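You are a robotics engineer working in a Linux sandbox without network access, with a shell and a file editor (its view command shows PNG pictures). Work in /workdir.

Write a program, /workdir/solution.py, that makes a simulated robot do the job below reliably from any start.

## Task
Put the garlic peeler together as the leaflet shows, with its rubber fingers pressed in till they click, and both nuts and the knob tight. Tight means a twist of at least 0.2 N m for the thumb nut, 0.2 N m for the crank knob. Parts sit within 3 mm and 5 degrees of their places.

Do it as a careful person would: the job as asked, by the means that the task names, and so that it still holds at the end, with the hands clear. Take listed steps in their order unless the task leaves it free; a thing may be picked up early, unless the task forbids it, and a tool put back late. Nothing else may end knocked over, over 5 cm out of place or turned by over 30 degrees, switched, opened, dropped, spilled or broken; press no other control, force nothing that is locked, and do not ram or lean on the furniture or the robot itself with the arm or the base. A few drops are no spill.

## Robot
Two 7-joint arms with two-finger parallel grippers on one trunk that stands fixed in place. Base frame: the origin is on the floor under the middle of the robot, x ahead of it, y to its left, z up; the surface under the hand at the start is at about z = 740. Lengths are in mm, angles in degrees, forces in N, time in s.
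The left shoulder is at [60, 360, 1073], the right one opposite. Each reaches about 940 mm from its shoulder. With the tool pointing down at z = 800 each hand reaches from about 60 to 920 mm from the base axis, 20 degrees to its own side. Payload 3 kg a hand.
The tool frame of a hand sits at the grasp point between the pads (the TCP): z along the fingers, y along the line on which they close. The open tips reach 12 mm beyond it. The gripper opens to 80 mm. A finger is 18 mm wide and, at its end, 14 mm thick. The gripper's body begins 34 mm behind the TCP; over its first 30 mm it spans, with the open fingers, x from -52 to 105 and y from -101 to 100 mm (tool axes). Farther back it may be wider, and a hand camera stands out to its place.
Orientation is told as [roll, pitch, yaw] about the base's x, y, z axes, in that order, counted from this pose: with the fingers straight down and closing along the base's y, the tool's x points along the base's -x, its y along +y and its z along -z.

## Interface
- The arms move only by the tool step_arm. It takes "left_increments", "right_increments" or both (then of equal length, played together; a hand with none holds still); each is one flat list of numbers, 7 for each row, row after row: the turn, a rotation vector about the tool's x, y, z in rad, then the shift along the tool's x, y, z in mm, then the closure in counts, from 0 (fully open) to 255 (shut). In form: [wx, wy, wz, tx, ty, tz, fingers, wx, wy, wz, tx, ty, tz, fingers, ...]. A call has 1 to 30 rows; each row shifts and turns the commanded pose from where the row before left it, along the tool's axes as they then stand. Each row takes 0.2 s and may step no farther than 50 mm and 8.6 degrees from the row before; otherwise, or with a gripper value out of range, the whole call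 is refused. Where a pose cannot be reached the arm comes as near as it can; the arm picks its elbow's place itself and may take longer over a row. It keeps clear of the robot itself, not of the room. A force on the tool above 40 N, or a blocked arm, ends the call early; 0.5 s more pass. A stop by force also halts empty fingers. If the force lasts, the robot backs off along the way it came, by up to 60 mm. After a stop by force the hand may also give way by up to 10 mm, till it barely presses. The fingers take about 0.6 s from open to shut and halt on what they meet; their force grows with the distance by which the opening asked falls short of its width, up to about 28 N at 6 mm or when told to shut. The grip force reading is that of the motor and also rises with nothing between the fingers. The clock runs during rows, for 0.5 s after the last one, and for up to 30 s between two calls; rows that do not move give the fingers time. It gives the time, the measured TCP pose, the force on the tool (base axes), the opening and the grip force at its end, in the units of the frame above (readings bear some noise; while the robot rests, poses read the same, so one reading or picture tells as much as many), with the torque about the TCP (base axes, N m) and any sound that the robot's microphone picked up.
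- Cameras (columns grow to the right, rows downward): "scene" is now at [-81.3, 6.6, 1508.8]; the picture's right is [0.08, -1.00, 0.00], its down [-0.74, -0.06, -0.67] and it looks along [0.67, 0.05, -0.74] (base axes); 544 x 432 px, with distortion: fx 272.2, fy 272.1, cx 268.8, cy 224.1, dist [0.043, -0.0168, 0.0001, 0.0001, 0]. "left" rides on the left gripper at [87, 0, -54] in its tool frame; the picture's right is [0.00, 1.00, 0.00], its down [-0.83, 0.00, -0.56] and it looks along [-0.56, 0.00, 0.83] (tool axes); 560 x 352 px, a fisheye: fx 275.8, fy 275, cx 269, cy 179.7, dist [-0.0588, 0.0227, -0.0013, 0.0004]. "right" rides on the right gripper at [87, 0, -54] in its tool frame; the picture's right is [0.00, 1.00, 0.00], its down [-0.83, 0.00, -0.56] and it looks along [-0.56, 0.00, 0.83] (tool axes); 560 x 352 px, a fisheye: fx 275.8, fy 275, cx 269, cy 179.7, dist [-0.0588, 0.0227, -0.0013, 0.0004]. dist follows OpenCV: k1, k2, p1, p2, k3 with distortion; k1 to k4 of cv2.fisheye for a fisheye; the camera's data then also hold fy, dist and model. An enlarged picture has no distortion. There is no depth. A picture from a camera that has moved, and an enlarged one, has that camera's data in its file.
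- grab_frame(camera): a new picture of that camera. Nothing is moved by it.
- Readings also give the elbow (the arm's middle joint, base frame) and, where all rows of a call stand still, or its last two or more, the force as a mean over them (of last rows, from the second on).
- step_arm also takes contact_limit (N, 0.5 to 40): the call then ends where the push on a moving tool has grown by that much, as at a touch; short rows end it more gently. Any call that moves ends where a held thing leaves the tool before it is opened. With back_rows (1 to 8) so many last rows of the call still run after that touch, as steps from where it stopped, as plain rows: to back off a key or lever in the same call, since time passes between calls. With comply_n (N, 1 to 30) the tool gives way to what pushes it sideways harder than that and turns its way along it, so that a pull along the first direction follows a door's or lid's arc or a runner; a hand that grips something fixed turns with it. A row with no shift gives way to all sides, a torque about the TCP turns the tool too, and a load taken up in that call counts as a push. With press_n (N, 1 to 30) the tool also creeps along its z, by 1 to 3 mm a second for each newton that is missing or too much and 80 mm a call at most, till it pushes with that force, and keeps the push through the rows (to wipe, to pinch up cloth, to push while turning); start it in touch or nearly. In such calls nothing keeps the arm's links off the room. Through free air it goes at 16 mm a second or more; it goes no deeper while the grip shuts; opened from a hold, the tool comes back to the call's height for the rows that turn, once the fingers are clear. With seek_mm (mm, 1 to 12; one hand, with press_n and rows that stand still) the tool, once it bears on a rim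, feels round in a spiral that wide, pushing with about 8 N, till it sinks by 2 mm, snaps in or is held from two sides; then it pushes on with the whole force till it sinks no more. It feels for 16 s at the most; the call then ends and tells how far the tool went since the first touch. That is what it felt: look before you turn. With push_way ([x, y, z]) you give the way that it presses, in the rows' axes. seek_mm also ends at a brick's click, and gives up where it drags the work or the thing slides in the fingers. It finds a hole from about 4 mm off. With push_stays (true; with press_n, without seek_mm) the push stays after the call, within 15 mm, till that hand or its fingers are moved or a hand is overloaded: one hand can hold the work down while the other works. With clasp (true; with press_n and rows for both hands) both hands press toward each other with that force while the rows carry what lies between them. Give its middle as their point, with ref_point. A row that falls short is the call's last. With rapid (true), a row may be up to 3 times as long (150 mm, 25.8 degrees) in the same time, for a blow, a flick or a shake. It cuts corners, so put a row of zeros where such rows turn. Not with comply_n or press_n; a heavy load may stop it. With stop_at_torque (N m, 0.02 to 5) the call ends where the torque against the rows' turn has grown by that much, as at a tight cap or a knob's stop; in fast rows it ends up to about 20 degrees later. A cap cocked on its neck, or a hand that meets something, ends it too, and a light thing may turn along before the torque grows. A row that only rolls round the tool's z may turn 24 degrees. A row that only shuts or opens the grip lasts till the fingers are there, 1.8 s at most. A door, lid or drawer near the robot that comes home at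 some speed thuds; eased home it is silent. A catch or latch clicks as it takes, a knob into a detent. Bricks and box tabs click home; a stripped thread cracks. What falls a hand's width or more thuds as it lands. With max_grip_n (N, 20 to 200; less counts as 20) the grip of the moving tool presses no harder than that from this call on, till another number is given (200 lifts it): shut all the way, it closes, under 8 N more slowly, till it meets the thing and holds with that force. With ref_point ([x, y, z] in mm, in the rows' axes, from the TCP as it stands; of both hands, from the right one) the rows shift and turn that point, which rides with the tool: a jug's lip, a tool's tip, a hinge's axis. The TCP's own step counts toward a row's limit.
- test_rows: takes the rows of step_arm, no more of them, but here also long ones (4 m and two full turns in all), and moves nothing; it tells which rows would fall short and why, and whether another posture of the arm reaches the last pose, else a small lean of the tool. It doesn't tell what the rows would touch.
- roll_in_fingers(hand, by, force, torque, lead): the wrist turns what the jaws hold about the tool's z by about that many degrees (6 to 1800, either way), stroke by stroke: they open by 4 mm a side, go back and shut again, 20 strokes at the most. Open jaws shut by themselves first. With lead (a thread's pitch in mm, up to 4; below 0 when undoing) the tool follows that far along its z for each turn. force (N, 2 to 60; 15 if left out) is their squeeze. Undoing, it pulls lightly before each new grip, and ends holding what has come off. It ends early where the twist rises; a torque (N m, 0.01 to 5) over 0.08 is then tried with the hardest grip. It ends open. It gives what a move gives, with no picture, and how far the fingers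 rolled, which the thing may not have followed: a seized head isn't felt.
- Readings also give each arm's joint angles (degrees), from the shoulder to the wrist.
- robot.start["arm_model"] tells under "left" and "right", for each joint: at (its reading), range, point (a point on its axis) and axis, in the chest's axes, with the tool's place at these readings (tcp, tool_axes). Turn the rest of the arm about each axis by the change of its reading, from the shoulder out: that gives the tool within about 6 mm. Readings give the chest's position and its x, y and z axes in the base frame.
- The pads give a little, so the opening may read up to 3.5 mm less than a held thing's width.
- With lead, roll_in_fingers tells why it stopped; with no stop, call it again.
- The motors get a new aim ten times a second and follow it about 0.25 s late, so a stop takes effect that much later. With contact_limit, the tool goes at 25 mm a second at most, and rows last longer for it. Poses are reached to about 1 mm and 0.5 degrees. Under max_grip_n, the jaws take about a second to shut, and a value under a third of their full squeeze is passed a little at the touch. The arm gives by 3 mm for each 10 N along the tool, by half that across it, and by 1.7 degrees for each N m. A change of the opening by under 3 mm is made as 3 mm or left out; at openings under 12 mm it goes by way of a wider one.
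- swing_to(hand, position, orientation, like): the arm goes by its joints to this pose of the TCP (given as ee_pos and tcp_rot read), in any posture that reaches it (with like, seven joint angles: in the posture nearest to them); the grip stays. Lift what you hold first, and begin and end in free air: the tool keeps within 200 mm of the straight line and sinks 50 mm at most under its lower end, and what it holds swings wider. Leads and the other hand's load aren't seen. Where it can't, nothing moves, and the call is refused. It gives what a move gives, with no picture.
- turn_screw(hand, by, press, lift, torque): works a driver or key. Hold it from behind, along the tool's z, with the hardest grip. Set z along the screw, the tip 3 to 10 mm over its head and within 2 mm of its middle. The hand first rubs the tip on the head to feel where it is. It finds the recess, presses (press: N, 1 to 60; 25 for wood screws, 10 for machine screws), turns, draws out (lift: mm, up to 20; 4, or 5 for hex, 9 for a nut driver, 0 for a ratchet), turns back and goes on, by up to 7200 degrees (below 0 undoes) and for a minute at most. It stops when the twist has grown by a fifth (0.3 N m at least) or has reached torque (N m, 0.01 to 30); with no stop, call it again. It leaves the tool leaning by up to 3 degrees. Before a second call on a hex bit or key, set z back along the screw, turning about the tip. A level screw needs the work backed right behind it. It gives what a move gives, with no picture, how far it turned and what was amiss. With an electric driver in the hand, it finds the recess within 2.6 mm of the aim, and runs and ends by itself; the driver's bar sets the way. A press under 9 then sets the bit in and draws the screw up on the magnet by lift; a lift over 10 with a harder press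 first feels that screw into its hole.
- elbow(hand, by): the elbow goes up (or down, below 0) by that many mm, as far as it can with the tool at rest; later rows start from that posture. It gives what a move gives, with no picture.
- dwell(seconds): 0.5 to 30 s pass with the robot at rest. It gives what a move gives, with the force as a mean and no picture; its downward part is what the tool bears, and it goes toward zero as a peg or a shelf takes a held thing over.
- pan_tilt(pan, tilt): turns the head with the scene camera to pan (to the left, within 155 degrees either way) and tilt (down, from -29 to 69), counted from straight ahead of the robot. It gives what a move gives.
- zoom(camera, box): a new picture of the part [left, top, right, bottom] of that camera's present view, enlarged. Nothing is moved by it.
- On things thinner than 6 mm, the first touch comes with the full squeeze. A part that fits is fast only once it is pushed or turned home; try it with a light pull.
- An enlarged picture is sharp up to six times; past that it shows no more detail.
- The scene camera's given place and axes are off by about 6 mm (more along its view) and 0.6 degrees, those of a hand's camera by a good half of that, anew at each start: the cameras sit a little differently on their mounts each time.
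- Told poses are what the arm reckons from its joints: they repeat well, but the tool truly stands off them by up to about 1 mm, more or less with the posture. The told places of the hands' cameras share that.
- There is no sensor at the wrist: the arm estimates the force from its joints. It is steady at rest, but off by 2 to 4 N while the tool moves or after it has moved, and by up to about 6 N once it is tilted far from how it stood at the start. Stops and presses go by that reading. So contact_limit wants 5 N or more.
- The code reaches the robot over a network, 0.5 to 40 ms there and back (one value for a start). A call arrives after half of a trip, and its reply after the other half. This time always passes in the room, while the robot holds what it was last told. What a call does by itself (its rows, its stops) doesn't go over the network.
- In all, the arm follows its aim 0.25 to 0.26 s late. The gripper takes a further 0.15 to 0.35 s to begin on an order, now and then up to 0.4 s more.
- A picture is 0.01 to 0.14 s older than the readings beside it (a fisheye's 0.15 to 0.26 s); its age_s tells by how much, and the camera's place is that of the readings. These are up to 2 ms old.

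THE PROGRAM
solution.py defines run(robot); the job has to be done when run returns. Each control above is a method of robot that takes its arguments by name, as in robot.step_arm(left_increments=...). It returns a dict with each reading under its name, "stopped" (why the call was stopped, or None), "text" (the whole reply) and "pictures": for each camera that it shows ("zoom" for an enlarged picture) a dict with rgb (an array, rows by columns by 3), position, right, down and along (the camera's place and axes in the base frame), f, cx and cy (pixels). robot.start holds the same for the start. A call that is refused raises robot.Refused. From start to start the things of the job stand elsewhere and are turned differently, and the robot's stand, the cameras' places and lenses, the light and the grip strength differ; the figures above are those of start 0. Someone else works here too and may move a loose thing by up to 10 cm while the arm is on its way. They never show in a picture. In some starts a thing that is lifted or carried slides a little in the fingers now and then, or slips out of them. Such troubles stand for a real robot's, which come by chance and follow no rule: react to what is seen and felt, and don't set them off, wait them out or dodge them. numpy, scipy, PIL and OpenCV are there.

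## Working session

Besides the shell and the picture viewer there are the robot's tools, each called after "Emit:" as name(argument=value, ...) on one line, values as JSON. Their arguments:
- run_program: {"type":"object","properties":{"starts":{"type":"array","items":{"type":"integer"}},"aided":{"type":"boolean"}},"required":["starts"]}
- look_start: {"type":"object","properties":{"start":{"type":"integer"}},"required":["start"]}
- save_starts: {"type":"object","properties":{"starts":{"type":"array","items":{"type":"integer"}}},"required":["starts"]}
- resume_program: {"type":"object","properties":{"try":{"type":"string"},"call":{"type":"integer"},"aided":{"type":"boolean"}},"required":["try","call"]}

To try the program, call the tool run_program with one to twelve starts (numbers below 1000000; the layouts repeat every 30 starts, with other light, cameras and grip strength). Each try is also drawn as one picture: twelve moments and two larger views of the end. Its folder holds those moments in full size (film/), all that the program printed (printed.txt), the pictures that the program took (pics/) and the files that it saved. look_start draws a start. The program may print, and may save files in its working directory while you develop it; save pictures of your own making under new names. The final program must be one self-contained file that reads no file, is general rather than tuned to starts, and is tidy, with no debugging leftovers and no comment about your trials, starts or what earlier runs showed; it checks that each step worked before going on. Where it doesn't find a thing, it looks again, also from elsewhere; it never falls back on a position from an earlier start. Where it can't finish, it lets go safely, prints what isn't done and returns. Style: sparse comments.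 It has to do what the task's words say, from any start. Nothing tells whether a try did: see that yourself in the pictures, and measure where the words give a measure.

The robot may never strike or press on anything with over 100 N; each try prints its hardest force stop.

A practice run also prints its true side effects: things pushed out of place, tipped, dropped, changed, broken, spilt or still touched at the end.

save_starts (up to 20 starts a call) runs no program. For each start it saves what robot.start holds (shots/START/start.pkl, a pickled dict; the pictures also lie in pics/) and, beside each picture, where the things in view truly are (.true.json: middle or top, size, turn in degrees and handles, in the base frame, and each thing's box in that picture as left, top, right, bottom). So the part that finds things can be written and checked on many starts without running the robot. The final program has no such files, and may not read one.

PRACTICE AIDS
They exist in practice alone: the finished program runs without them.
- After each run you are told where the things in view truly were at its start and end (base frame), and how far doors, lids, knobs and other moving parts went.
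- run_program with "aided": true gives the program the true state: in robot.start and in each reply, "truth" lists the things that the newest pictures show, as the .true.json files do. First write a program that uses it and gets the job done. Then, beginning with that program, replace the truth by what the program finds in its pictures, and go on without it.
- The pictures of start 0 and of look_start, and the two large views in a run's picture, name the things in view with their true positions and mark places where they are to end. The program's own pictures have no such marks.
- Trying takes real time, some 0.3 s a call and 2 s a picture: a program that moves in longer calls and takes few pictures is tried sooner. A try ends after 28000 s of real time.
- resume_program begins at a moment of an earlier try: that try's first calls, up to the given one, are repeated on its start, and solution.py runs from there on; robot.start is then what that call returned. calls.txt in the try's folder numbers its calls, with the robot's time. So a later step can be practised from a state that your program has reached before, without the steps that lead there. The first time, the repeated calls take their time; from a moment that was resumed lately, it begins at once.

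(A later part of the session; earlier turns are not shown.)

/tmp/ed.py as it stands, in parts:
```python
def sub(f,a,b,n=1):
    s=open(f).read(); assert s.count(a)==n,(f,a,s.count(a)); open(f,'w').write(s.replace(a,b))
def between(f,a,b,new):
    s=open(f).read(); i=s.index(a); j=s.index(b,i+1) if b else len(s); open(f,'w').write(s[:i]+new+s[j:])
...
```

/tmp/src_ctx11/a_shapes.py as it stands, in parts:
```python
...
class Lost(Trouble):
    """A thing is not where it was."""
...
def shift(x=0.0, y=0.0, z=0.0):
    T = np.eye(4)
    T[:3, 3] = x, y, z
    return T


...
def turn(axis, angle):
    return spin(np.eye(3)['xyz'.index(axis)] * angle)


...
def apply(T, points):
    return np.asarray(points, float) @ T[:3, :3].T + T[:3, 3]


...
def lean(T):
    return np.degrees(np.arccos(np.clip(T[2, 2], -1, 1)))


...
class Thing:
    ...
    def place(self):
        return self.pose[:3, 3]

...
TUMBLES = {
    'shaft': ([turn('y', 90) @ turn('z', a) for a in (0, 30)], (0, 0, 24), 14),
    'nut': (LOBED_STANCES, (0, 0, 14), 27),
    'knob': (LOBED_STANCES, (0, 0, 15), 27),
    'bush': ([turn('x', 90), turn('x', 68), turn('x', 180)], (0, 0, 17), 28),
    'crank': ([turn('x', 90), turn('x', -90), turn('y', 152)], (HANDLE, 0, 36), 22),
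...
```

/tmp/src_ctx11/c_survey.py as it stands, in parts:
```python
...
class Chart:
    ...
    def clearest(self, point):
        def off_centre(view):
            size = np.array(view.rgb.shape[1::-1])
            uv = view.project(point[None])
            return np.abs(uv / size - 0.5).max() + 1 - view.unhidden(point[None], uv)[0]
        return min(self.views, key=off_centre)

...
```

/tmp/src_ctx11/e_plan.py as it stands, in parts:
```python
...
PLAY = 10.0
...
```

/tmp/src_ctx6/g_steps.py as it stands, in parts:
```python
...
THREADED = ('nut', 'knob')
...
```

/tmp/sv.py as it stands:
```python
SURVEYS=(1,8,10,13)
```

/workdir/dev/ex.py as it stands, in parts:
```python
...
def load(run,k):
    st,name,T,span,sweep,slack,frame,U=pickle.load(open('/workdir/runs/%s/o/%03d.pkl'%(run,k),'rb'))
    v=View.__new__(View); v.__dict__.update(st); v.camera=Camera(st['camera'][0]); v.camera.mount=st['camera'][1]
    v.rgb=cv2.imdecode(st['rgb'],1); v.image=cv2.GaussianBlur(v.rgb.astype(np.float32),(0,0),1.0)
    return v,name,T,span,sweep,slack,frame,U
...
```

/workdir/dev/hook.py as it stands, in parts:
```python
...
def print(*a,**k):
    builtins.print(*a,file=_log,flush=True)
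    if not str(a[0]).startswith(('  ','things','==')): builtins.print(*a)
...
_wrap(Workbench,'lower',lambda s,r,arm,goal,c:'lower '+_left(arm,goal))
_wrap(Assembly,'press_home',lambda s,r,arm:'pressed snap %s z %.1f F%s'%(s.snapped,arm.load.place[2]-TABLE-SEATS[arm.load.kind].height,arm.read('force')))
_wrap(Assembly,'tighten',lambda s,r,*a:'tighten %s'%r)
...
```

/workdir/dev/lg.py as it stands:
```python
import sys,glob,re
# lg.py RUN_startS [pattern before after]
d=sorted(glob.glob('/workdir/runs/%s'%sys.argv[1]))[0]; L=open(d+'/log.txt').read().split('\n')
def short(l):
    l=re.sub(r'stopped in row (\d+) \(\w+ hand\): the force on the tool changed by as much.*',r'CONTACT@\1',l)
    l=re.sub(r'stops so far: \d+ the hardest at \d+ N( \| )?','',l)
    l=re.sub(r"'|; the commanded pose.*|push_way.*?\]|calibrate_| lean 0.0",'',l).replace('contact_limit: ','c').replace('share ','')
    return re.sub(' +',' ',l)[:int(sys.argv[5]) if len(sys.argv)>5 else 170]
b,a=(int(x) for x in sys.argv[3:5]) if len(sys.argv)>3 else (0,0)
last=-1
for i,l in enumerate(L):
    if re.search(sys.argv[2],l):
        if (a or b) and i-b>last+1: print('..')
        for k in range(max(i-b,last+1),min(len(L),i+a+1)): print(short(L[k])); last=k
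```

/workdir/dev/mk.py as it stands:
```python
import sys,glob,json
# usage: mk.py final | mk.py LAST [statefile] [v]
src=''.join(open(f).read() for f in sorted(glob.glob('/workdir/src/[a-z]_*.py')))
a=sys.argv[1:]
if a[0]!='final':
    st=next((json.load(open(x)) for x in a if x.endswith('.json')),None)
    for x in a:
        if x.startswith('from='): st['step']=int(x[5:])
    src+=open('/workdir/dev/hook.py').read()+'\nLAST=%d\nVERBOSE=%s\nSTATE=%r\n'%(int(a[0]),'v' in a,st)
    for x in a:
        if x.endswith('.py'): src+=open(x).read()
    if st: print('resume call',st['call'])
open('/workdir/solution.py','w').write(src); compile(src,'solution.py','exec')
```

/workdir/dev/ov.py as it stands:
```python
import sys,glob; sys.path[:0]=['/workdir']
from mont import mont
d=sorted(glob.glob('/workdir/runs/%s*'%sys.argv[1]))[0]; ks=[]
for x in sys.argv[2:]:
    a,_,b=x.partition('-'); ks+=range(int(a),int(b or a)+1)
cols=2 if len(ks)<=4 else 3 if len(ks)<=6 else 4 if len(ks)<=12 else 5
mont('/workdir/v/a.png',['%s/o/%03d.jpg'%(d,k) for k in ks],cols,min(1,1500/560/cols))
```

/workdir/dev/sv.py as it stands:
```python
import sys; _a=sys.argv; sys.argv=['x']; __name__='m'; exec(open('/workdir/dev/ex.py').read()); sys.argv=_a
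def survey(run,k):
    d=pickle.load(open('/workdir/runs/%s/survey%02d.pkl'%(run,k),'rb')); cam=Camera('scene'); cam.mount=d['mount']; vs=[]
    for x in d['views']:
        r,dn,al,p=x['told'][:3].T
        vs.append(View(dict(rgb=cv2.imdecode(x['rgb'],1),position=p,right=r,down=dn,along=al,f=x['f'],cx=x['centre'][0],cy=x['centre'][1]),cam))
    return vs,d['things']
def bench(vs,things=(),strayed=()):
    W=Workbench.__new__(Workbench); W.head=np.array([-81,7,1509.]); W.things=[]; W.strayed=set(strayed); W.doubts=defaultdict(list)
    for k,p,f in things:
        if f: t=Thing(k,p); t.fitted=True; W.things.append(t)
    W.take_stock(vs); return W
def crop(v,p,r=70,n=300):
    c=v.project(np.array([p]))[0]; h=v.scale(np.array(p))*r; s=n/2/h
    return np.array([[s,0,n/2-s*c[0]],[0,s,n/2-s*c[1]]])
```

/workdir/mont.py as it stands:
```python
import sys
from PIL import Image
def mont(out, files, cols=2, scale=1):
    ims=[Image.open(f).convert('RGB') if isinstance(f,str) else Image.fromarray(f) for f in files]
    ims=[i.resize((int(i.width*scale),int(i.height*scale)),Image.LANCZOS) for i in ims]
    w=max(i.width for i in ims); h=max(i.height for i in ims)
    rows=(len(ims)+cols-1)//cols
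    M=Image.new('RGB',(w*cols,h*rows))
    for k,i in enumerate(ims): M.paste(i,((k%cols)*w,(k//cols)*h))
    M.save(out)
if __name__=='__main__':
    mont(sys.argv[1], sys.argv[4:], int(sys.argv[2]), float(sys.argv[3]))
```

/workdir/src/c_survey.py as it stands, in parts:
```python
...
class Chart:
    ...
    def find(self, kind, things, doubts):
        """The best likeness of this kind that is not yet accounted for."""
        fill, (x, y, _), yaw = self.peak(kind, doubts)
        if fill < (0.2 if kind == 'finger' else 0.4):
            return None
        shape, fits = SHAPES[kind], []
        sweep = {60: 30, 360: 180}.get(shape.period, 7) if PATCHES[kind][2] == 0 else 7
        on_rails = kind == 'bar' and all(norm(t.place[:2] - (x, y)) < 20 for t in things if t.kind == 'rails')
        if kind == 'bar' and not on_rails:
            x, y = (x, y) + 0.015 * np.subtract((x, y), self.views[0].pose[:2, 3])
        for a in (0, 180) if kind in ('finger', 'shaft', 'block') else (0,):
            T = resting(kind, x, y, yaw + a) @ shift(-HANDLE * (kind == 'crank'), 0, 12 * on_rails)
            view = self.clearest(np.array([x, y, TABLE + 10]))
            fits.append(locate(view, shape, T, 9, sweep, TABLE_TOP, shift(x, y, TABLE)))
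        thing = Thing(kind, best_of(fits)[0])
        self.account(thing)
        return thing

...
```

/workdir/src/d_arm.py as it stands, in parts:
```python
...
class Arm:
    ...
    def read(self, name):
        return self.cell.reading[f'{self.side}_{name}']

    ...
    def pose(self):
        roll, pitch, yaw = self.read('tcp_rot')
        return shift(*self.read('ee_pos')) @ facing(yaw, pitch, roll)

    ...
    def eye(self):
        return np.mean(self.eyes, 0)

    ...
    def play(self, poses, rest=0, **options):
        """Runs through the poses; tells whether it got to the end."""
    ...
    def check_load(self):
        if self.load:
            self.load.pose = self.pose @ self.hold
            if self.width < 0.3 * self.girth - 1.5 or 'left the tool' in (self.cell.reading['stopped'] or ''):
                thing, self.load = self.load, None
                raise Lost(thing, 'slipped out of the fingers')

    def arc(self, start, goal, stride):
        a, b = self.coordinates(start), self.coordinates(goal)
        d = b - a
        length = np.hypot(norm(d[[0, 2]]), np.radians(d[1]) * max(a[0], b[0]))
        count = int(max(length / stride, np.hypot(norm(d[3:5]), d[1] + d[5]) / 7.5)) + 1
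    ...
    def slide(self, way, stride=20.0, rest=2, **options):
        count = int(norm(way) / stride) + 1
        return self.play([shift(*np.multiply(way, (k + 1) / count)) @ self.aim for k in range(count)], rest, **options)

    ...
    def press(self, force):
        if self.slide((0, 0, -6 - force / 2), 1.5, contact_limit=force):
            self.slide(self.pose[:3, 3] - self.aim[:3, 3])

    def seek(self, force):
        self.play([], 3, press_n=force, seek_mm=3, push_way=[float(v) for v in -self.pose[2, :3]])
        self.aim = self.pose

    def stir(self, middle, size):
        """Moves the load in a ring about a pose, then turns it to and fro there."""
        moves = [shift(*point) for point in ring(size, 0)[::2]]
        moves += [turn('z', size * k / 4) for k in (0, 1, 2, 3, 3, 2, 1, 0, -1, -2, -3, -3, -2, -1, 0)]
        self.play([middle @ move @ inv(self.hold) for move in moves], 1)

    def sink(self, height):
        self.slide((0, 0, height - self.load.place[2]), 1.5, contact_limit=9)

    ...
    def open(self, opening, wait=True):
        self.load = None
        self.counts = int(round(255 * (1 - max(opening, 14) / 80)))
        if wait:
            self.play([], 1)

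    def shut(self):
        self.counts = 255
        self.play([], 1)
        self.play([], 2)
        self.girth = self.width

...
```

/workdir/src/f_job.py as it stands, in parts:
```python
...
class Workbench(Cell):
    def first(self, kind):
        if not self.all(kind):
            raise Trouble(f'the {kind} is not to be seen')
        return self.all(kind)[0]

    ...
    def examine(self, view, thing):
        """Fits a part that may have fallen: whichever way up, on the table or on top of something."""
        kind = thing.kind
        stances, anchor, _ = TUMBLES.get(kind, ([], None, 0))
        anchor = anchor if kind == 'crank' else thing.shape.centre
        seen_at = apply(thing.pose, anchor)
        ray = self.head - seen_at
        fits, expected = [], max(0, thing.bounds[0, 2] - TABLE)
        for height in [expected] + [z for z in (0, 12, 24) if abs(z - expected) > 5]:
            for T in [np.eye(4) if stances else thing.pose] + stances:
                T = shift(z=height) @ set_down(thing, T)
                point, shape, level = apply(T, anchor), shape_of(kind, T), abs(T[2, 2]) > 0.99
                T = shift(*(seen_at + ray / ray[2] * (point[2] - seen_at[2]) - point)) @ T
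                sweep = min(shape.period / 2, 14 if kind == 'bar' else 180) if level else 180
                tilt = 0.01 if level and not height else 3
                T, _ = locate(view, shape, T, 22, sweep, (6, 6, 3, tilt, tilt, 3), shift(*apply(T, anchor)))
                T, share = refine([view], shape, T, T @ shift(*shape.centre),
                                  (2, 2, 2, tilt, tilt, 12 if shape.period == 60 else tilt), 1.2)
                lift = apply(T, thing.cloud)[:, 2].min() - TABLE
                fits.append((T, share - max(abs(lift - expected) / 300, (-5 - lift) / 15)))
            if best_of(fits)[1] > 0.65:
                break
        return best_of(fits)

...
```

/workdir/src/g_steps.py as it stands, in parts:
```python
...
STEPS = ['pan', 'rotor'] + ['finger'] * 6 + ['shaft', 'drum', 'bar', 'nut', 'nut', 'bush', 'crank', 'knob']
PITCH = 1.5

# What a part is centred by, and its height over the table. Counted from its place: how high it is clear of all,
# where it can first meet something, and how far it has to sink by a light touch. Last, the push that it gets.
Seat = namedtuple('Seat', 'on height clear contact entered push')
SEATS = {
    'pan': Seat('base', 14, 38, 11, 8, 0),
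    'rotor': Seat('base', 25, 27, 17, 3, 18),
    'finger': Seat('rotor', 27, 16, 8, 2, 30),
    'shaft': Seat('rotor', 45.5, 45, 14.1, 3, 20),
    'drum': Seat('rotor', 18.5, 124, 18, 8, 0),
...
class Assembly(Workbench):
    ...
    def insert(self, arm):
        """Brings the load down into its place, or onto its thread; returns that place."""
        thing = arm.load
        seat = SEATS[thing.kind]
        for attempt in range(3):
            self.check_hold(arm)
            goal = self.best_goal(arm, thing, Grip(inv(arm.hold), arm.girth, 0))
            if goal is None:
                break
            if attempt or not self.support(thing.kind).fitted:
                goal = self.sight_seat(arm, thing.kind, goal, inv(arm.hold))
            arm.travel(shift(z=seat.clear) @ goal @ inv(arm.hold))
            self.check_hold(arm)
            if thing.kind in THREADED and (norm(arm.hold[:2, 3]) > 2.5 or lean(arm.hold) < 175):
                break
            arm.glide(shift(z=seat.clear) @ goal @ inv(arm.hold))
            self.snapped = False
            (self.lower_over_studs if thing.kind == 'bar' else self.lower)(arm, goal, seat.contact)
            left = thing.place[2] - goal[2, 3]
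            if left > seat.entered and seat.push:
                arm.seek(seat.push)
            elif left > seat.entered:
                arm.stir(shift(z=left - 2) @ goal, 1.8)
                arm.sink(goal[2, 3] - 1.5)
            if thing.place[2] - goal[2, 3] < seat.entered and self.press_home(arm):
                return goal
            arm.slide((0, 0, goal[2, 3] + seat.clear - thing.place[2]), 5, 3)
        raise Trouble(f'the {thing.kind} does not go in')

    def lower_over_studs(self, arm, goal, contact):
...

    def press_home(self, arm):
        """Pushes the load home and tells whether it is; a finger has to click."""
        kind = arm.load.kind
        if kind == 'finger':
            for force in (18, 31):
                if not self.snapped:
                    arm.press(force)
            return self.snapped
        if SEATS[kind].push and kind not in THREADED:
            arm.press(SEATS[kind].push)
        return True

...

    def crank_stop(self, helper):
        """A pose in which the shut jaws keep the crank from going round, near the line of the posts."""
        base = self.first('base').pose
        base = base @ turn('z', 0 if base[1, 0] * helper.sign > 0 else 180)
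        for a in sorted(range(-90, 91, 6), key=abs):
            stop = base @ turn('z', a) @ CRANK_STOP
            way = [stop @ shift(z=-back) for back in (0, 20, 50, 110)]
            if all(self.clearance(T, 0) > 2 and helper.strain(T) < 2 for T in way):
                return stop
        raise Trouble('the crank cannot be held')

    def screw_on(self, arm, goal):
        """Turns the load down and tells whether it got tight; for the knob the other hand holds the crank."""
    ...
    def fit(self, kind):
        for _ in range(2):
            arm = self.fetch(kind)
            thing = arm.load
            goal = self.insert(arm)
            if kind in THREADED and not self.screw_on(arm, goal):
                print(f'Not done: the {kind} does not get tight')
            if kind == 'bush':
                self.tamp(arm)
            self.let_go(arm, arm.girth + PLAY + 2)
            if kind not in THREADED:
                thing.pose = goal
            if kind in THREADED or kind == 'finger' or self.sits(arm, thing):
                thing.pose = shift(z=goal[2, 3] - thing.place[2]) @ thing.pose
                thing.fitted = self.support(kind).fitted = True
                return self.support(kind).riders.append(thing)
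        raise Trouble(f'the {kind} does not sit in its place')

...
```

```bash
cd /workdir; cp -r src /tmp/src_ctx12; cat > /tmp/e1.py <<'EOF'
exec(open('/tmp/ed.py').read())
sub(D,'''            if self.width < 0.3 * self.girth - 1.5 or 'left the tool' in (self.cell.reading['stopped'] or ''):
                thing, self.load = self.load, None
                raise Lost(thing, 'slipped out of the fingers')
''','''            if self.width < 0.3 * self.girth - 1.5 or 'left the tool' in (self.cell.reading['stopped'] or ''):
                thing, self.load = self.load, None
                self.shut()
                if self.width < 2:
                    raise Lost(thing, 'slipped out of the fingers')
                self.load = thing
                raise Lost(thing, 'has turned in the fingers')
''')
sub(G,"'finger': Seat('rotor', 27, 16, 8, 2, 30),","'finger': Seat('rotor', 27, 16, 8, 4, 18),")
sub(G,'''            left = thing.place[2] - goal[2, 3]
            if left > seat.entered and seat.push:
                arm.seek(seat.push)
            elif left > seat.entered:
                arm.stir(shift(z=left - 2) @ goal, 1.8)
                arm.sink(goal[2, 3] - 1.5)
            if thing.place[2] - goal[2, 3] < seat.entered and self.press_home(arm):
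                return goal
''','''            left = thing.place[2] - goal[2, 3]
            if thing.kind == 'finger' and not self.snapped:
                arm.press(seat.push)
            elif left > seat.entered and seat.push:
                arm.seek(seat.push)
            elif left > seat.entered:
                arm.stir(shift(z=left - 2) @ goal, 1.8)
                arm.sink(goal[2, 3] - 1.5)
            if thing.place[2] - goal[2, 3] < seat.entered:
                return goal
''')
between(G,'''    def press_home(self, arm):''','''    def crank_stop(self''','''    def press_home(self, arm, goal):
        """Pushes the load home; a finger has to click."""
        kind = arm.load.kind
        if kind == 'finger':
            if not self.snapped:
                arm.press(FIRM)
            if not self.snapped:
                self.tamp(arm, goal[2, 3] + 59, 0)
            if not self.snapped:
                print('Not done: a finger has not clicked')
        elif SEATS[kind].push:
            arm.press(SEATS[kind].push)
        if kind == 'bush':
            self.tamp(arm, goal[2, 3] + 37, 18)

    def tamp(self, arm, height, opening):
        """Pushes a part down with the fingertips on its top, where it cannot slide between them."""
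        arm.open(arm.girth + PLAY)
        arm.slide((0, 0, height - arm.pose[2, 3]), 5)
        arm.counts = round(255 * (1 - opening / 80))
        arm.play([], 1)
        arm.press(FIRM)

''')
sub(G,'''            if kind in THREADED and not self.screw_on(arm, goal):
                print(f'Not done: the {kind} does not get tight')
            if kind == 'bush':
                self.tamp(arm)
''','''            if kind not in THREADED:
                self.press_home(arm, goal)
            elif not self.screw_on(arm, goal):
                print(f'Not done: the {kind} does not get tight')
''')
sub(G,"PITCH = 1.5\n","PITCH = 1.5\nFIRM = 31\n")
sub(C,"if fill < (0.2 if kind == 'finger' else 0.4):","if fill < (0.2 if kind in ('finger', 'drum') else 0.4):")
sub(F,'''        stances, anchor, _ = TUMBLES.get(kind, ([], None, 0))
        anchor = anchor if kind == 'crank' else thing.shape.centre
''','''        stances = [np.eye(4)] + TUMBLES[kind][0] if kind in TUMBLES else [thing.pose]
        stances += [turn('x', 9), turn('x', 17)] if kind in ('pan', 'rotor', 'drum') else []
        anchor = TUMBLES[kind][1] if kind == 'crank' else thing.shape.centre
''')
sub(F,"for T in [np.eye(4) if stances else thing.pose] + stances:","for T in stances:")
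EOF
cat /tmp/ed.py; python /tmp/e1.py; grep -n "def crank_stop" src/g_steps.py
sed -i "s/_wrap(Assembly,'press_home',lambda s,r,arm:'pressed snap %s z %.1f F%s'%(s.snapped,arm.load.place\[2\]-TABLE-SEATS\[arm.load.kind\].height,arm.read('force')))/_wrap(Assembly,'press_home',lambda s,r,arm,goal:'pressed snap %s z %.1f F%s'%(s.snapped,(arm.load.place[2]-goal[2,3]) if arm.load else -99,arm.read('force')))/" dev/hook.py; grep -n press_home dev/*.py
python dev/lg.py 038_start75 'step 15' 0 60 200 | tail -45
```

```text
def sub(f,a,b,n=1):
    s=open(f).read(); assert s.count(a)==n,(f,a,s.count(a)); open(f,'w').write(s.replace(a,b))
def between(f,a,b,new):
    s=open(f).read(); i=s.index(a); j=s.index(b,i+1) if b else len(s); open(f,'w').write(s[:i]+new+s[j:])
A,B,C,D,E,F,G=('/workdir/src/%s.py'%n for n in('a_shapes','b_vision','c_survey','d_arm','e_plan','f_job','g_steps'))
236:    def crank_stop(self, helper):
dev/hook.py:91:_wrap(Assembly,'press_home',lambda s,r,arm,goal:'pressed snap %s z %.1f F%s'%(s.snapped,(arm.load.place[2]-goal[2,3]) if arm.load else -99,arm.read('force')))
 #891 t2037 r {c9} p[706.0 43.7 884.7] e[0.3 -0.5 9.4] F[0 3 1] w26.8 CONTACT@10
 > lower left [ 0.3 -0.1 8. ] tilt 0.2 F[-0.2, 3.0, 0.7]
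 > pressed snap False z 8.0 F[-0.2, 3.0, 0.7]
 #893 t2048 l {c8} p[719.5 126.1 885.0] e[1.3 1.0 1.6] F[0 2 -2] w0.0 
 TRUTH {name: peeler crank, centre: [701.0, 78.0, 872.0], yaw: 97.0, tilt: 5, foot_top_z: [845.0, 900.0]}
 TRUTH {name: rubber finger, centre: [744.0, 31.0, 787.0], yaw: 103.0, tilt: 0, foot_top_z: [767.0, 807.0]}
 TRUTH {name: rubber finger, centre: [698.0, 85.0, 787.0], yaw: -61.0, tilt: 0, foot_top_z: [767.0, 807.0]}
 TRUTH {name: rubber finger, centre: [674.0, 18.0, 787.0], yaw: -9.0, tilt: 0, foot_top_z: [767.0, 807.0]}
 TRUTH {name: rubber finger, centre: [713.0, 4.0, 787.0], yaw: 133.0, tilt: 0, foot_top_z: [767.0, 807.0]}
 TRUTH {name: rubber finger, centre: [667.0, 58.0, 787.0], yaw: -49.0, tilt: 0, foot_top_z: [767.0, 807.0]}
 TRUTH {name: rubber finger, centre: [737.0, 71.0, 787.0], yaw: 57.0, tilt: 0, foot_top_z: [767.0, 807.0]}
 #894 t2091 roll_in_fingers r {hand: right by: 720 force: 25 torque: 0.28 lead: 1.5} p[705.2 43.6 883.2] e[-0.8 -0.1 -1.5] F[0 1 -1] w42.0 [37 51 -7 70 7 59 89] fingers rolled: 720.0 | strokes: 5
 TRUTH {name: peeler rotor, centre: [705.0, 44.0, 782.0], yaw: -82.0, tilt: 0, foot_top_z: [765.0, 800.0]}
 #896 t2140 roll_in_fingers r {hand: right by: 720 force: 25 torque: 0.28 lead: 1.5} p[706.0 43.9 881.2] e[0.8 0.7 -1.3] F[-2 3 1] w41.4 [38 51 -8 69 7 60 92] fingers rolled: 720.0 | strokes: 5
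 TRUTH {name: rubber finger, centre: [743.0, 27.0, 787.0], yaw: 99.0, tilt: 0, foot_top_z: [767.0, 807.0]}
 TRUTH {name: rubber finger, centre: [701.0, 85.0, 787.0], yaw: -65.0, tilt: 0, foot_top_z: [767.0, 807.0]}
 TRUTH {name: rubber finger, centre: [710.0, 3.0, 787.0], yaw: 129.0, tilt: 0, foot_top_z: [767.0, 807.0]}
 TRUTH {name: rubber finger, centre: [668.0, 61.0, 787.0], yaw: -53.0, tilt: 0, foot_top_z: [767.0, 807.0]}
 TRUTH {name: rubber finger, centre: [738.0, 68.0, 787.0], yaw: 53.0, tilt: 0, foot_top_z: [767.0, 807.0]}
 #898 t2190 roll_in_fingers r {hand: right by: 720 force: 25 torque: 0.28 lead: 1.5} p[705.8 43.9 876.1] e[0.6 0.7 -3.4] F[0 3 1] w41.4 [38 52 -9 68 8 60 92] fingers rolled: 720.0 | strokes: 5
 [273] r tighten knob 0.88 d[-1.1 0.4 1.2] r[-0. 0. 13.9] -> [704.1 43.6 863.2] yaw 13.9
 TRUTH {name: rubber finger, centre: [673.0, 21.0, 787.0], yaw: -14.0, tilt: 0, foot_top_z: [767.0, 807.0]}
 TRUTH {name: rubber finger, centre: [705.0, 85.0, 788.0], yaw: -69.0, tilt: 1, foot_top_z: [767.0, 808.0]}
 TRUTH {name: rubber finger, centre: [707.0, 3.0, 787.0], yaw: 125.0, tilt: 1, foot_top_z: [767.0, 807.0]}
 TRUTH {name: rubber finger, centre: [670.0, 63.0, 788.0], yaw: -58.0, tilt: 1, foot_top_z: [768.0, 808.0]}
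 TRUTH {name: rubber finger, centre: [741.0, 66.0, 787.0], yaw: 49.0, tilt: 1, foot_top_z: [767.0, 807.0]}
 #905 t2205 r {stop_at_torque: 0.55} p[704.7 44.1 877.6] e[1.4 0.9 0.7] F[4 6 1] w26.2 M[-0.11 -0.21 0.04]
 [274] r tighten knob 0.76 d[-0.7 0.2 0.6] r[ -0. -0. -29.4] -> [703.4 43.8 862.6] yaw -15.5
 TRUTH {name: rubber finger, centre: [741.0, 23.0, 787.0], yaw: 93.0, tilt: 1, foot_top_z: [767.0, 807.0]}
 TRUTH {name: rubber finger, centre: [670.0, 23.0, 787.0], yaw: -19.0, tilt: 1, foot_top_z: [767.0, 807.0]}
 #913 t2220 r {stop_at_torque: 0.55} p[704.7 44.4 877.0] e[0.2 -0.5 -0.1] F[3 4 2] w26.2 M[0.08 -0.29 0.02]
 [275] r tighten knob 0.68 d[-0.2 0.1 0.4] r[-0. -0. 30.3] -> [703.2 44. 862.4] yaw 14.7
 TRUTH {name: rubber finger, centre: [671.0, 66.0, 787.0], yaw: -61.0, tilt: 0, foot_top_z: [767.0, 807.0]}
 #922 t2235 r {stop_at_torque: 0.55} p[704.2 44.1 877.9] e[-0.9 -0.2 0.2] F[0 4 0] w26.4 stopped in row 14 (right hand): the torque grew by the amount asked
 [276] r tighten knob 0.68 d[-0.3 0. 0.4] r[-0. -0. -1.] -> [702.9 44. 862.4] yaw 13.8
 TRUTH {name: peeler crank, centre: [703.0, 76.0, 874.0], yaw: 91.0, tilt: 2, foot_top_z: [850.0, 899.0]}
 TRUTH {name: rubber finger, centre: [709.0, 85.0, 787.0], yaw: -75.0, tilt: 1, foot_top_z: [767.0, 807.0]}
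 TRUTH {name: rubber finger, centre: [669.0, 27.0, 788.0], yaw: -24.0, tilt: 1, foot_top_z: [767.0, 808.0]}
 TRUTH {name: rubber finger, centre: [703.0, 3.0, 787.0], yaw: 118.0, tilt: 1, foot_top_z: [767.0, 807.0]}
 TRUTH {name: rubber finger, centre: [743.0, 62.0, 787.0], yaw: 42.0, tilt: 1, foot_top_z: [767.0, 807.0]}
 #929 t2249 r {stop_at_torque: 0.55} p[704.1 44.3 877.7] e[1.2 0.4 0.8] F[-1 1 -2] w26.2 stopped in row 14 (right hand): the torque grew by the amount asked
 [277] r tighten knob 0.69 d[0.1 0.3 0.4] r[-0. -0. -2.7] -> [703. 44.3 862.4] yaw 11.1
 > tighten True
all done, real 3652
```

```bash
cd /workdir; ls runs/038_start75 | head -40; cat runs/038_start75/printed.txt | tail -20; for s in 75 92 97 98; do python dev/lg.py 038_start$s 'tighten (knob|True|False)|stop_at_torque' 0 0 170 | tail -9; echo; done
```

```text
calls.txt
film
film.png
log.txt
o
pics
printed.txt
solution.py
state00.json
state01.json
state02.json
state03.json
state04.json
state05.json
state06.json
state07.json
state08.json
state09.json
state10.json
state11.json
state12.json
state13.json
state14.json
state15.json
state16.json
survey01.pkl
survey02.pkl
survey03.pkl
survey04.pkl
survey05.pkl
Trouble: the finger has slid in the hand
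Trouble: the finger slipped out of the fingers
Trouble: the drum slipped out of the fingers
Trouble: the bar slipped out of the fingers
all done, real 3652
 #905 t2205 r {stop_at_torque: 0.55} p[704.7 44.1 877.6] e[1.4 0.9 0.7] F[4 6 1] w26.2 M[-0.11 -0.21 0.04]
 [274] r tighten knob 0.76 d[-0.7 0.2 0.6] r[ -0. -0. -29.4] -> [703.4 43.8 862.6] yaw -15.5
 #913 t2220 r {stop_at_torque: 0.55} p[704.7 44.4 877.0] e[0.2 -0.5 -0.1] F[3 4 2] w26.2 M[0.08 -0.29 0.02]
 [275] r tighten knob 0.68 d[-0.2 0.1 0.4] r[-0. -0. 30.3] -> [703.2 44. 862.4] yaw 14.7
 #922 t2235 r {stop_at_torque: 0.55} p[704.2 44.1 877.9] e[-0.9 -0.2 0.2] F[0 4 0] w26.4 stopped in row 14 (right hand): the torque grew by the amount asked
 [276] r tighten knob 0.68 d[-0.3 0. 0.4] r[-0. -0. -1.] -> [702.9 44. 862.4] yaw 13.8
 #929 t2249 r {stop_at_torque: 0.55} p[704.1 44.3 877.7] e[1.2 0.4 0.8] F[-1 1 -2] w26.2 stopped in row 14 (right hand): the torque grew by the amount asked
 [277] r tighten knob 0.69 d[0.1 0.3 0.4] r[-0. -0. -2.7] -> [703. 44.3 862.4] yaw 11.1
 > tighten True

 #852 t2097 l {stop_at_torque: 0.55} p[696.2 53.7 877.1] e[0.0 0.4 -0.9] F[3 0 0] w26.2 M[0.18 0.23 0.24]
 [176] l tighten knob 0.78 d[0.2 0.2 0.6] r[ 0. 0. -27.5] -> [696. 53.6 862.6] yaw -100.4
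 #859 t2112 l {stop_at_torque: 0.55} p[696.4 54.2 877.6] e[0.4 0.1 0.1] F[3 0 0] w26.8 M[-0.11 -0.01 0.4]
 [177] l tighten knob 0.70 d[ 0.7 -0.1 0.7] r[ 0. 0. -14.6] -> [696.7 53.5 862.7] yaw -115.0
 #866 t2123 l {stop_at_torque: 0.55} p[696.5 53.8 877.6] e[-0.5 0.1 0.1] F[2 0 1] w26.2 stopped in row 5 (left hand): the torque grew by the amount asked
 [178] l tighten knob 0.61 d[ 0.7 -0.5 0.5] r[ 0. 0. -6.7] -> [697.4 53. 862.5] yaw -121.7
 #874 t2133 l {stop_at_torque: 0.55} p[697.2 53.2 877.5] e[0.3 0.8 0.2] F[0 1 1] w26.2 stopped in row 6 (left hand): the torque grew by the amount asked
 [179] l tighten knob 0.62 d[-0. -0. 0.5] r[ 0. 0. -8.6] -> [697.3 53. 862.5] yaw -130.3
 > tighten True

 #632 t1517 r {stop_at_torque: 0.55} p[664.3 -118.0 857.4] e[0.2 0.0 -0.1] F[2 1 2] w26.4 stopped in row 9 (right hand): the torque grew by the amount asked
 #639 t1531 r {stop_at_torque: 0.55} p[663.1 -118.7 857.5] e[0.2 -0.7 -0.1] F[2 1 0] w26.4 M[-0.48 -0.38 -0.07]
 > tighten True
 [147] l tighten knob 0.84 d[-0.4 0.6 0.3] r[ 0. 0. -8.4] -> [657.1 -21.8 862.3] yaw -8.4
 #735 t1844 l {stop_at_torque: 0.55} p[657.4 -21.7 878.5] e[-0.4 0.7 2.1] F[4 0 3] w26.4 M[-0.06 0.08 -0.01]
 [148] l tighten knob 0.68 d[ 0.3 -1. 0.2] r[0. 0. 8.5] -> [657.4 -22.8 862.2] yaw 0.1
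 #743 t1860 l {stop_at_torque: 0.55} p[658.0 -22.4 878.0] e[0.2 0.8 0.4] F[2 2 -1] w27.0 M[0.0 0.15 0.1]
 [149] l tighten knob 0.64 d[0. 0.1 0.1] r[ 0. 0. -3.] -> [657.5 -22.8 862.1] yaw -2.9
 > tighten True

 #767 t1768 l {stop_at_torque: 0.55} p[707.2 -4.7 857.6] e[-1.7 -0.5 1.1] F[2 0 -2] w26.1 stopped in row 6 (left hand): the torque grew by the amount asked
 #773 t1780 l {stop_at_torque: 0.55} p[707.3 -4.5 857.4] e[-0.2 0.0 -0.1] F[-1 2 0] w26.4 M[-0.03 0.25 0.45]
 > tighten True
 [273] l tighten knob 0.90 d[-0.8 -0. 0.4] r[ 0. 0. -19.6] -> [711.3 93. 862.4] yaw -19.6
 #879 t2110 l {stop_at_torque: 0.55} p[711.8 93.8 877.6] e[-0.4 1.2 0.3] F[0 2 -1] w26.1 stopped in row 11 (left hand): the torque grew by the amount asked
 [274] l tighten knob 0.66 d[ 1.3 -0.6 0.3] r[ 0. 0. 18.2] -> [712.6 92.4 862.3] yaw -1.4
 #887 t2126 l {stop_at_torque: 0.55} p[712.5 92.9 877.3] e[-0.1 0.7 0.1] F[2 0 -1] w26.1 M[-0.14 0.17 0.44]
 [275] l tighten knob 0.78 d[-0.7 0.2 0.5] r[ 0. 0. -5.5] -> [712. 92.6 862.5] yaw -6.9
 > tighten True
```

```bash
cd /workdir; python dev/mk.py 16 >/dev/null; cat > /tmp/d2.py <<'EOF'
exec(open('/workdir/dev/sv.py').read())
vs,things=survey('038_start101',4)
W=bench(vs,things,['drum'])
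d=W.first('drum'); print([t.kind for t in W.things], d.place.round())
v=W.top.clearest(d.place)
T,s=W.examine(v,d); print(apply(T,(0,0,36)).round(),lean(T).round(),s)
EOF
timeout 200 python /tmp/d2.py; python dev/lg.py 038_start101 'slipped|== step (9|10)' 2 3 200 | head -40; python dev/lg.py 038_start98 'could not be gripped' 6 0 200 | head -50
```

```text
['base', 'shaft', 'rotor', 'pan', 'finger', 'finger', 'finger', 'finger', 'finger', 'finger', 'leaflet', 'bar', 'rails', 'block', 'drum', 'knob', 'bush', 'nut', 'nut', 'crank'] [ 466. -105.  740.]
[ 448. -104.  789.] 10.0 0.7076488700773393
..
 TRUTH {name: drive shaft, centre: [629.0, 108.0, 830.0], yaw: -41.0, tilt: 0, foot_top_z: [786.0, 874.0]}
 [96] l spot shaft 0.92 d[-0.4 -0. 0.5] r[-0. 0. -1.1] -> [628.8 107.5 786. ] yaw -40.4
== step 9 drum call 501 t 1004 real 1299
 [97] l spot rotor 0.90 d[ 0.1 -0.7 -0.8] r[-0. 0. -1.7] -> [629.3 106.8 764.2] yaw 79.1
 [98] l spot drum 0.98 d[-1.2 -1.2 0.7] r[-0. -0. 0.] -> [ 603.8 -224.6 740.8] yaw 7.9
 [99] l spot drum 0.98 d[ 0.1 -0.1 0.4] r[-0. 0. -0.] -> [ 603.9 -224.7 741.2] yaw -142.1
..
 #515 t1027 l p[572.5 -118.9 963.5] e[8.7 -220.0 10.2] F[0 2 -1] w0.0 stopped in row 7 (left hand): the held thing left the tool
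 travel failed: goal [567. -27. 953. 44. 3. -14.] at [702. -43. 964. 30. -28. -44.] joints [36.1, 40.6, 23.0, 81.1, -55.7, 80.4, -56.5] strain 0.00
 !! Lost(the drum slipped out of the fingers) check_load:891 < play:881 < travel:981 < _trav:2049 < insert:1728 < fit:1841
Trouble: the drum slipped out of the fingers
 [101] l spot drum 0.37 d[-16.2 10.6 2. ] r[ 0.9 1.9 -0. ] -> [615.7 92.9 760.5] yaw 79.1 lean 2.1
 [102] l spot drum 0.34 d[ 8.7 23.4 0.9] r[ 0.3 -1.4 0. ] -> [608.3 119.7 762.7] yaw 78.9 lean 8.4
 [103] l spot drum 0.36 d[ 5.4 -0.7 -0.2] r[ 0.3 -2.8 -0. ] -> [631. 112.1 758.4] yaw 79.4 lean 8.2
..
 #547 t1084 l p[458.6 -104.6 962.2] e[-106.2 -200.4 10.5] F[1 1 0] w0.0 stopped in row 5 (left hand): the held thing left the tool
 travel failed: goal [570. -28. 952. 43. 6. -8.] at [612. -49. 962. 42. -11. -9.] joints [39.6, 39.9, 26.9, 81.6, -42.8, 100.2, -30.2] strain 0.00
 !! Lost(the drum slipped out of the fingers) check_load:891 < play:881 < travel:981 < _trav:2049 < insert:1728 < fit:1841
Trouble: the drum slipped out of the fingers
 [126] l spot drum 0.35 d[ 7.2 13. 0.5] r[0.9 0.4 0. ] -> [617.4 115.8 759. ] yaw 82.5 lean 1.0
 [127] l spot drum 0.33 d[-20.3 17. 1.4] r[-0.8 1.5 0. ] -> [610.2 88.9 762.2] yaw 82.7 lean 7.4
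 [128] l spot drum 0.34 d[ 4.6 -1.2 -0.2] r[-0. -2.3 -0. ] -> [631.1 111.3 758.5] yaw 82.9 lean 8.3
..
 [81] r spot finger 0.54 d[0.8 0.9 0.8] r[-0. 0. 0.5] -> [ 543.6 -166.2 749. ] yaw 57.9 lean 92.2
 #367 t736 elbow r {hand: right by: 400} p[602.3 -156.1 859.7] e[0.3 -0.5 -0.2] F[0 0 0] w49.8 [31 24 -10 121 7 36 22] 
 [82] r spot finger 0.78 d[-0.2 0.5 0. ] r[-0. 0. 0.5] -> [ 564.6 -131.8 748.4] yaw -121.1 lean 92.2
 both 0.63 d[ 0.3 -0.5 -0.6] -> [ 565. -132.3 747.8] yaw -121.4 lean 92.2
 #372 t743 r {c9} p[554.2 -149.1 752.9] e[-0.6 -0.1 0.1] F[0 1 1] w49.8 
 TRUTH {name: rubber finger, centre: [562.0, -150.0, 747.0], yaw: -101.0, tilt: 92, foot_top_z: [738.0, 757.0]}
 !! Lost(the finger could not be gripped) grasp:1428 < g:2010 < take:1414 < set_aside:1527 < fetch:1639 < fit:1839
Trouble: the finger could not be gripped
..
 [169] r spot stud 0.83 d[-1.7 1.3 0.4] r[-0. 0. 0.] -> [706.6 -2.9 740.4] yaw 87.8
 [170] r spot nut 0.74 d[-0.9 0.6 0.4] r[-0. -0. 0.4] -> [484.5 166.8 740.4] yaw -10.9
 #652 t1419 elbow r {hand: right by: 400} p[466.8 221.5 830.1] e[-0.7 0.4 1.3] F[1 1 0] w37.0 [46 46 11 87 -10 48 -48] 
 [171] r spot nut 0.85 d[-0.7 0.2 -0.1] r[ 0. -0. 0.] -> [483.9 167. 740.3] yaw 109.1
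 both 0.57 d[ 0.7 -0.2 0.2] -> [484.5 166.8 740.5] yaw 109.1
 #656 t1424 r {c9} p[485.7 167.5 764.5] e[1.2 0.7 8.2] F[1 1 0] w37.0 CONTACT@7
 !! Lost(the nut could not be gripped) grasp:1428 < g:2010 < take:1414 < fetch:1642 < fit:1839
Trouble: the nut could not be gripped
..
 > things [(leaflet, [841, 104]), (block, [496, -127]), (knob, [484, 94]), (bush, [419, 211]), (nut, [485, 166]), (crank, [498, 471])] missing []
 [192] l spot stud 0.89 d[ 1.7 -1.6 0.5] r[0. 0. 0.] -> [708.3 -4.5 740.5] yaw 87.8
 [193] l spot nut 0.79 d[ 0.8 -0.7 -0.1] r[-0. -0. -0.] -> [486.1 165.5 739.9] yaw -11.7
 [194] l spot nut 0.88 d[-0.2 0.1 0.5] r[-0. -0. -0.1] -> [485.9 165.6 740.4] yaw -71.8
 both 0.82 d[ 0.1 -0.1 -0.1] -> [486. 165.5 740.3] yaw -71.8 lean 0.1
 #687 t1480 l {c9} p[486.4 165.8 764.6] e[0.7 0.5 9.2] F[-1 0 0] w38.3 CONTACT@6
 !! Lost(the nut could not be gripped) grasp:1428 < g:2010 < take:1414 < fetch:1642 < fit:1839
Trouble: the nut could not be gripped
..
 > things [(leaflet, [841, 104]), (block, [496, -127]), (knob, [448, 130]), (bush, [419, 211]), (nut, [485, 166]), (crank, [498, 471])] missing []
 [215] r spot stud 0.86 d[-1.5 1.7 0.3] r[-0. 0. 0.] -> [706.9 -2.8 740.3] yaw 87.8
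 [216] r spot nut 0.80 d[-0.8 0.5 0.1] r[ 0. -0. 0.8] -> [484.6 166.7 740.1] yaw -11.1
 [217] r spot nut 0.81 d[-0.3 0.4 -0. ] r[-0. -0. 0.1] -> [484.3 167.1 740.1] yaw 49.0
 both 0.59 d[ 0.3 -0.4 0.1] -> [484.5 166.9 740.2] yaw 48.8 lean 0.6
 #717 t1534 r {c9} p[485.8 167.6 764.6] e[1.3 1.6 8.8] F[1 0 1] w37.0 CONTACT@7
 !! Lost(the nut could not be gripped) grasp:1428 < g:2010 < take:1414 < fetch:1642 < fit:1839
Trouble: the nut could not be gripped
```

```bash
cd /workdir; (timeout 280 python dev/mock.py 3 2>&1 | tail -4) & (timeout 280 python dev/mock.py 7 2>&1 | tail -4); wait
```

```text
3 60s calls 469 zooms 138 t 1045 pa:l ro:l fi:r fi:l fi:l fi:l fi:l fi:l PUT fi:l sh:l dr:r ba:r PUT ba:l nu:l nu:r bu:l cr:l kn:r
7 80s calls 501 zooms 143 t 1116 pa:l ro:r fi:r fi:l fi:l fi:r PUT fi:r dr:r PUT fi:r PUT fi:l fi:l PUT fi:r sh:r dr:r ba:l nu:r nu:r bu:l cr:l kn:l
     HIT left -1 at [658.  20. 834.] in slide<press<press_home
```

```bash
cd /workdir; python dev/lg.py 038_start98 'step 12 nut' 0 75 170 | grep -v "spot nut 0.[0-5]" | tail -32; python dev/ov.py 038_start98 170-171,193-194,216-217 2>&1 | tail -2
```

```text
..
== step 12 nut call 645 t 1400 real 1944
 [169] r spot stud 0.83 d[-1.7 1.3 0.4] r[-0. 0. 0.] -> [706.6 -2.9 740.4] yaw 87.8
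 [170] r spot nut 0.74 d[-0.9 0.6 0.4] r[-0. -0. 0.4] -> [484.5 166.8 740.4] yaw -10.9
 #652 t1419 elbow r {hand: right by: 400} p[466.8 221.5 830.1] e[-0.7 0.4 1.3] F[1 1 0] w37.0 [46 46 11 87 -10 48 -48] 
 [171] r spot nut 0.85 d[-0.7 0.2 -0.1] r[ 0. -0. 0.] -> [483.9 167. 740.3] yaw 109.1
 both 0.57 d[ 0.7 -0.2 0.2] -> [484.5 166.8 740.5] yaw 109.1
 #656 t1424 r {c9} p[485.7 167.5 764.5] e[1.2 0.7 8.2] F[1 1 0] w37.0 CONTACT@7
 !! Lost(the nut could not be gripped) grasp:1428 < g:2010 < take:1414 < fetch:1642 < fit:1839
Trouble: the nut could not be gripped
 #670 t1460 dwell r {seconds: 0.5} p[249.8 -700.3 1100.1] e[-0.2 -0.3 0.1] F[1 1 -1] w37.0 
 > things [(leaflet, [841, 104]), (block, [496, -127]), (knob, [484, 94]), (bush, [419, 211]), (nut, [485, 166]), (crank, [498, 471])] missing []
 [192] l spot stud 0.89 d[ 1.7 -1.6 0.5] r[0. 0. 0.] -> [708.3 -4.5 740.5] yaw 87.8
 [193] l spot nut 0.79 d[ 0.8 -0.7 -0.1] r[-0. -0. -0.] -> [486.1 165.5 739.9] yaw -11.7
 [194] l spot nut 0.88 d[-0.2 0.1 0.5] r[-0. -0. -0.1] -> [485.9 165.6 740.4] yaw -71.8
 both 0.82 d[ 0.1 -0.1 -0.1] -> [486. 165.5 740.3] yaw -71.8 lean 0.1
 #687 t1480 l {c9} p[486.4 165.8 764.6] e[0.7 0.5 9.2] F[-1 0 0] w38.3 CONTACT@6
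 !! Lost(the nut could not be gripped) grasp:1428 < g:2010 < take:1414 < fetch:1642 < fit:1839
Trouble: the nut could not be gripped
 #698 t1511 dwell r {seconds: 0.5} p[251.0 -700.9 1100.5] e[1.0 -0.9 0.5] F[2 0 0] w37.0 
 > things [(leaflet, [841, 104]), (block, [496, -127]), (knob, [448, 130]), (bush, [419, 211]), (nut, [485, 166]), (crank, [498, 471])] missing []
 [215] r spot stud 0.86 d[-1.5 1.7 0.3] r[-0. 0. 0.] -> [706.9 -2.8 740.3] yaw 87.8
 [216] r spot nut 0.80 d[-0.8 0.5 0.1] r[ 0. -0. 0.8] -> [484.6 166.7 740.1] yaw -11.1
 [217] r spot nut 0.81 d[-0.3 0.4 -0. ] r[-0. -0. 0.1] -> [484.3 167.1 740.1] yaw 49.0
 both 0.59 d[ 0.3 -0.4 0.1] -> [484.5 166.9 740.2] yaw 48.8 lean 0.6
 #717 t1534 r {c9} p[485.8 167.6 764.6] e[1.3 1.6 8.8] F[1 0 1] w37.0 CONTACT@7
 !! Lost(the nut could not be gripped) grasp:1428 < g:2010 < take:1414 < fetch:1642 < fit:1839
Trouble: the nut could not be gripped
                                             ~~~^^^^^^^^
ValueError: invalid literal for int() with base 10: '171,193-194,216-217'
```

View /workdir/v/a.png

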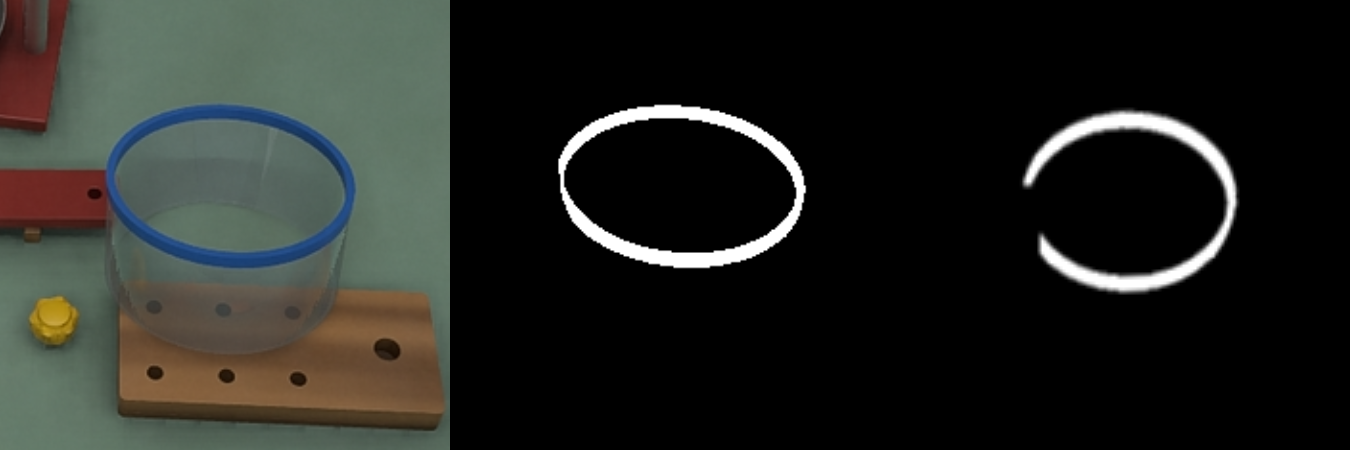

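```bash
cd /workdir; python dev/ov.py 038_start98 170-171 193-194 216-217 2>&1 | tail -2; python dev/lg.py 038_start98 'TRUTH.*(nut|rail|stand|rest|knob)' 0 0 170 | tail -8
```

```text
 TRUTH {name: thumb nut, centre: [716.0, 193.0, 872.0], yaw: 178.0, tilt: 0, foot_top_z: [864.0, 881.0]}
 TRUTH {name: thumb nut, centre: [715.0, 192.0, 855.0], yaw: 179.0, tilt: 0, foot_top_z: [847.0, 863.0]}
 TRUTH {name: thumb nut, centre: [715.0, 192.0, 850.0], yaw: 176.0, tilt: 0, foot_top_z: [842.0, 858.0]}
 TRUTH {name: thumb nut, centre: [709.0, -4.0, 874.0], yaw: -137.0, tilt: 0, foot_top_z: [866.0, 882.0]}
 TRUTH {name: thumb nut, centre: [708.0, -4.0, 855.0], yaw: -135.0, tilt: 0, foot_top_z: [847.0, 863.0]}
 TRUTH {name: thumb nut, centre: [708.0, -4.0, 850.0], yaw: -139.0, tilt: 0, foot_top_z: [842.0, 858.0]}
```

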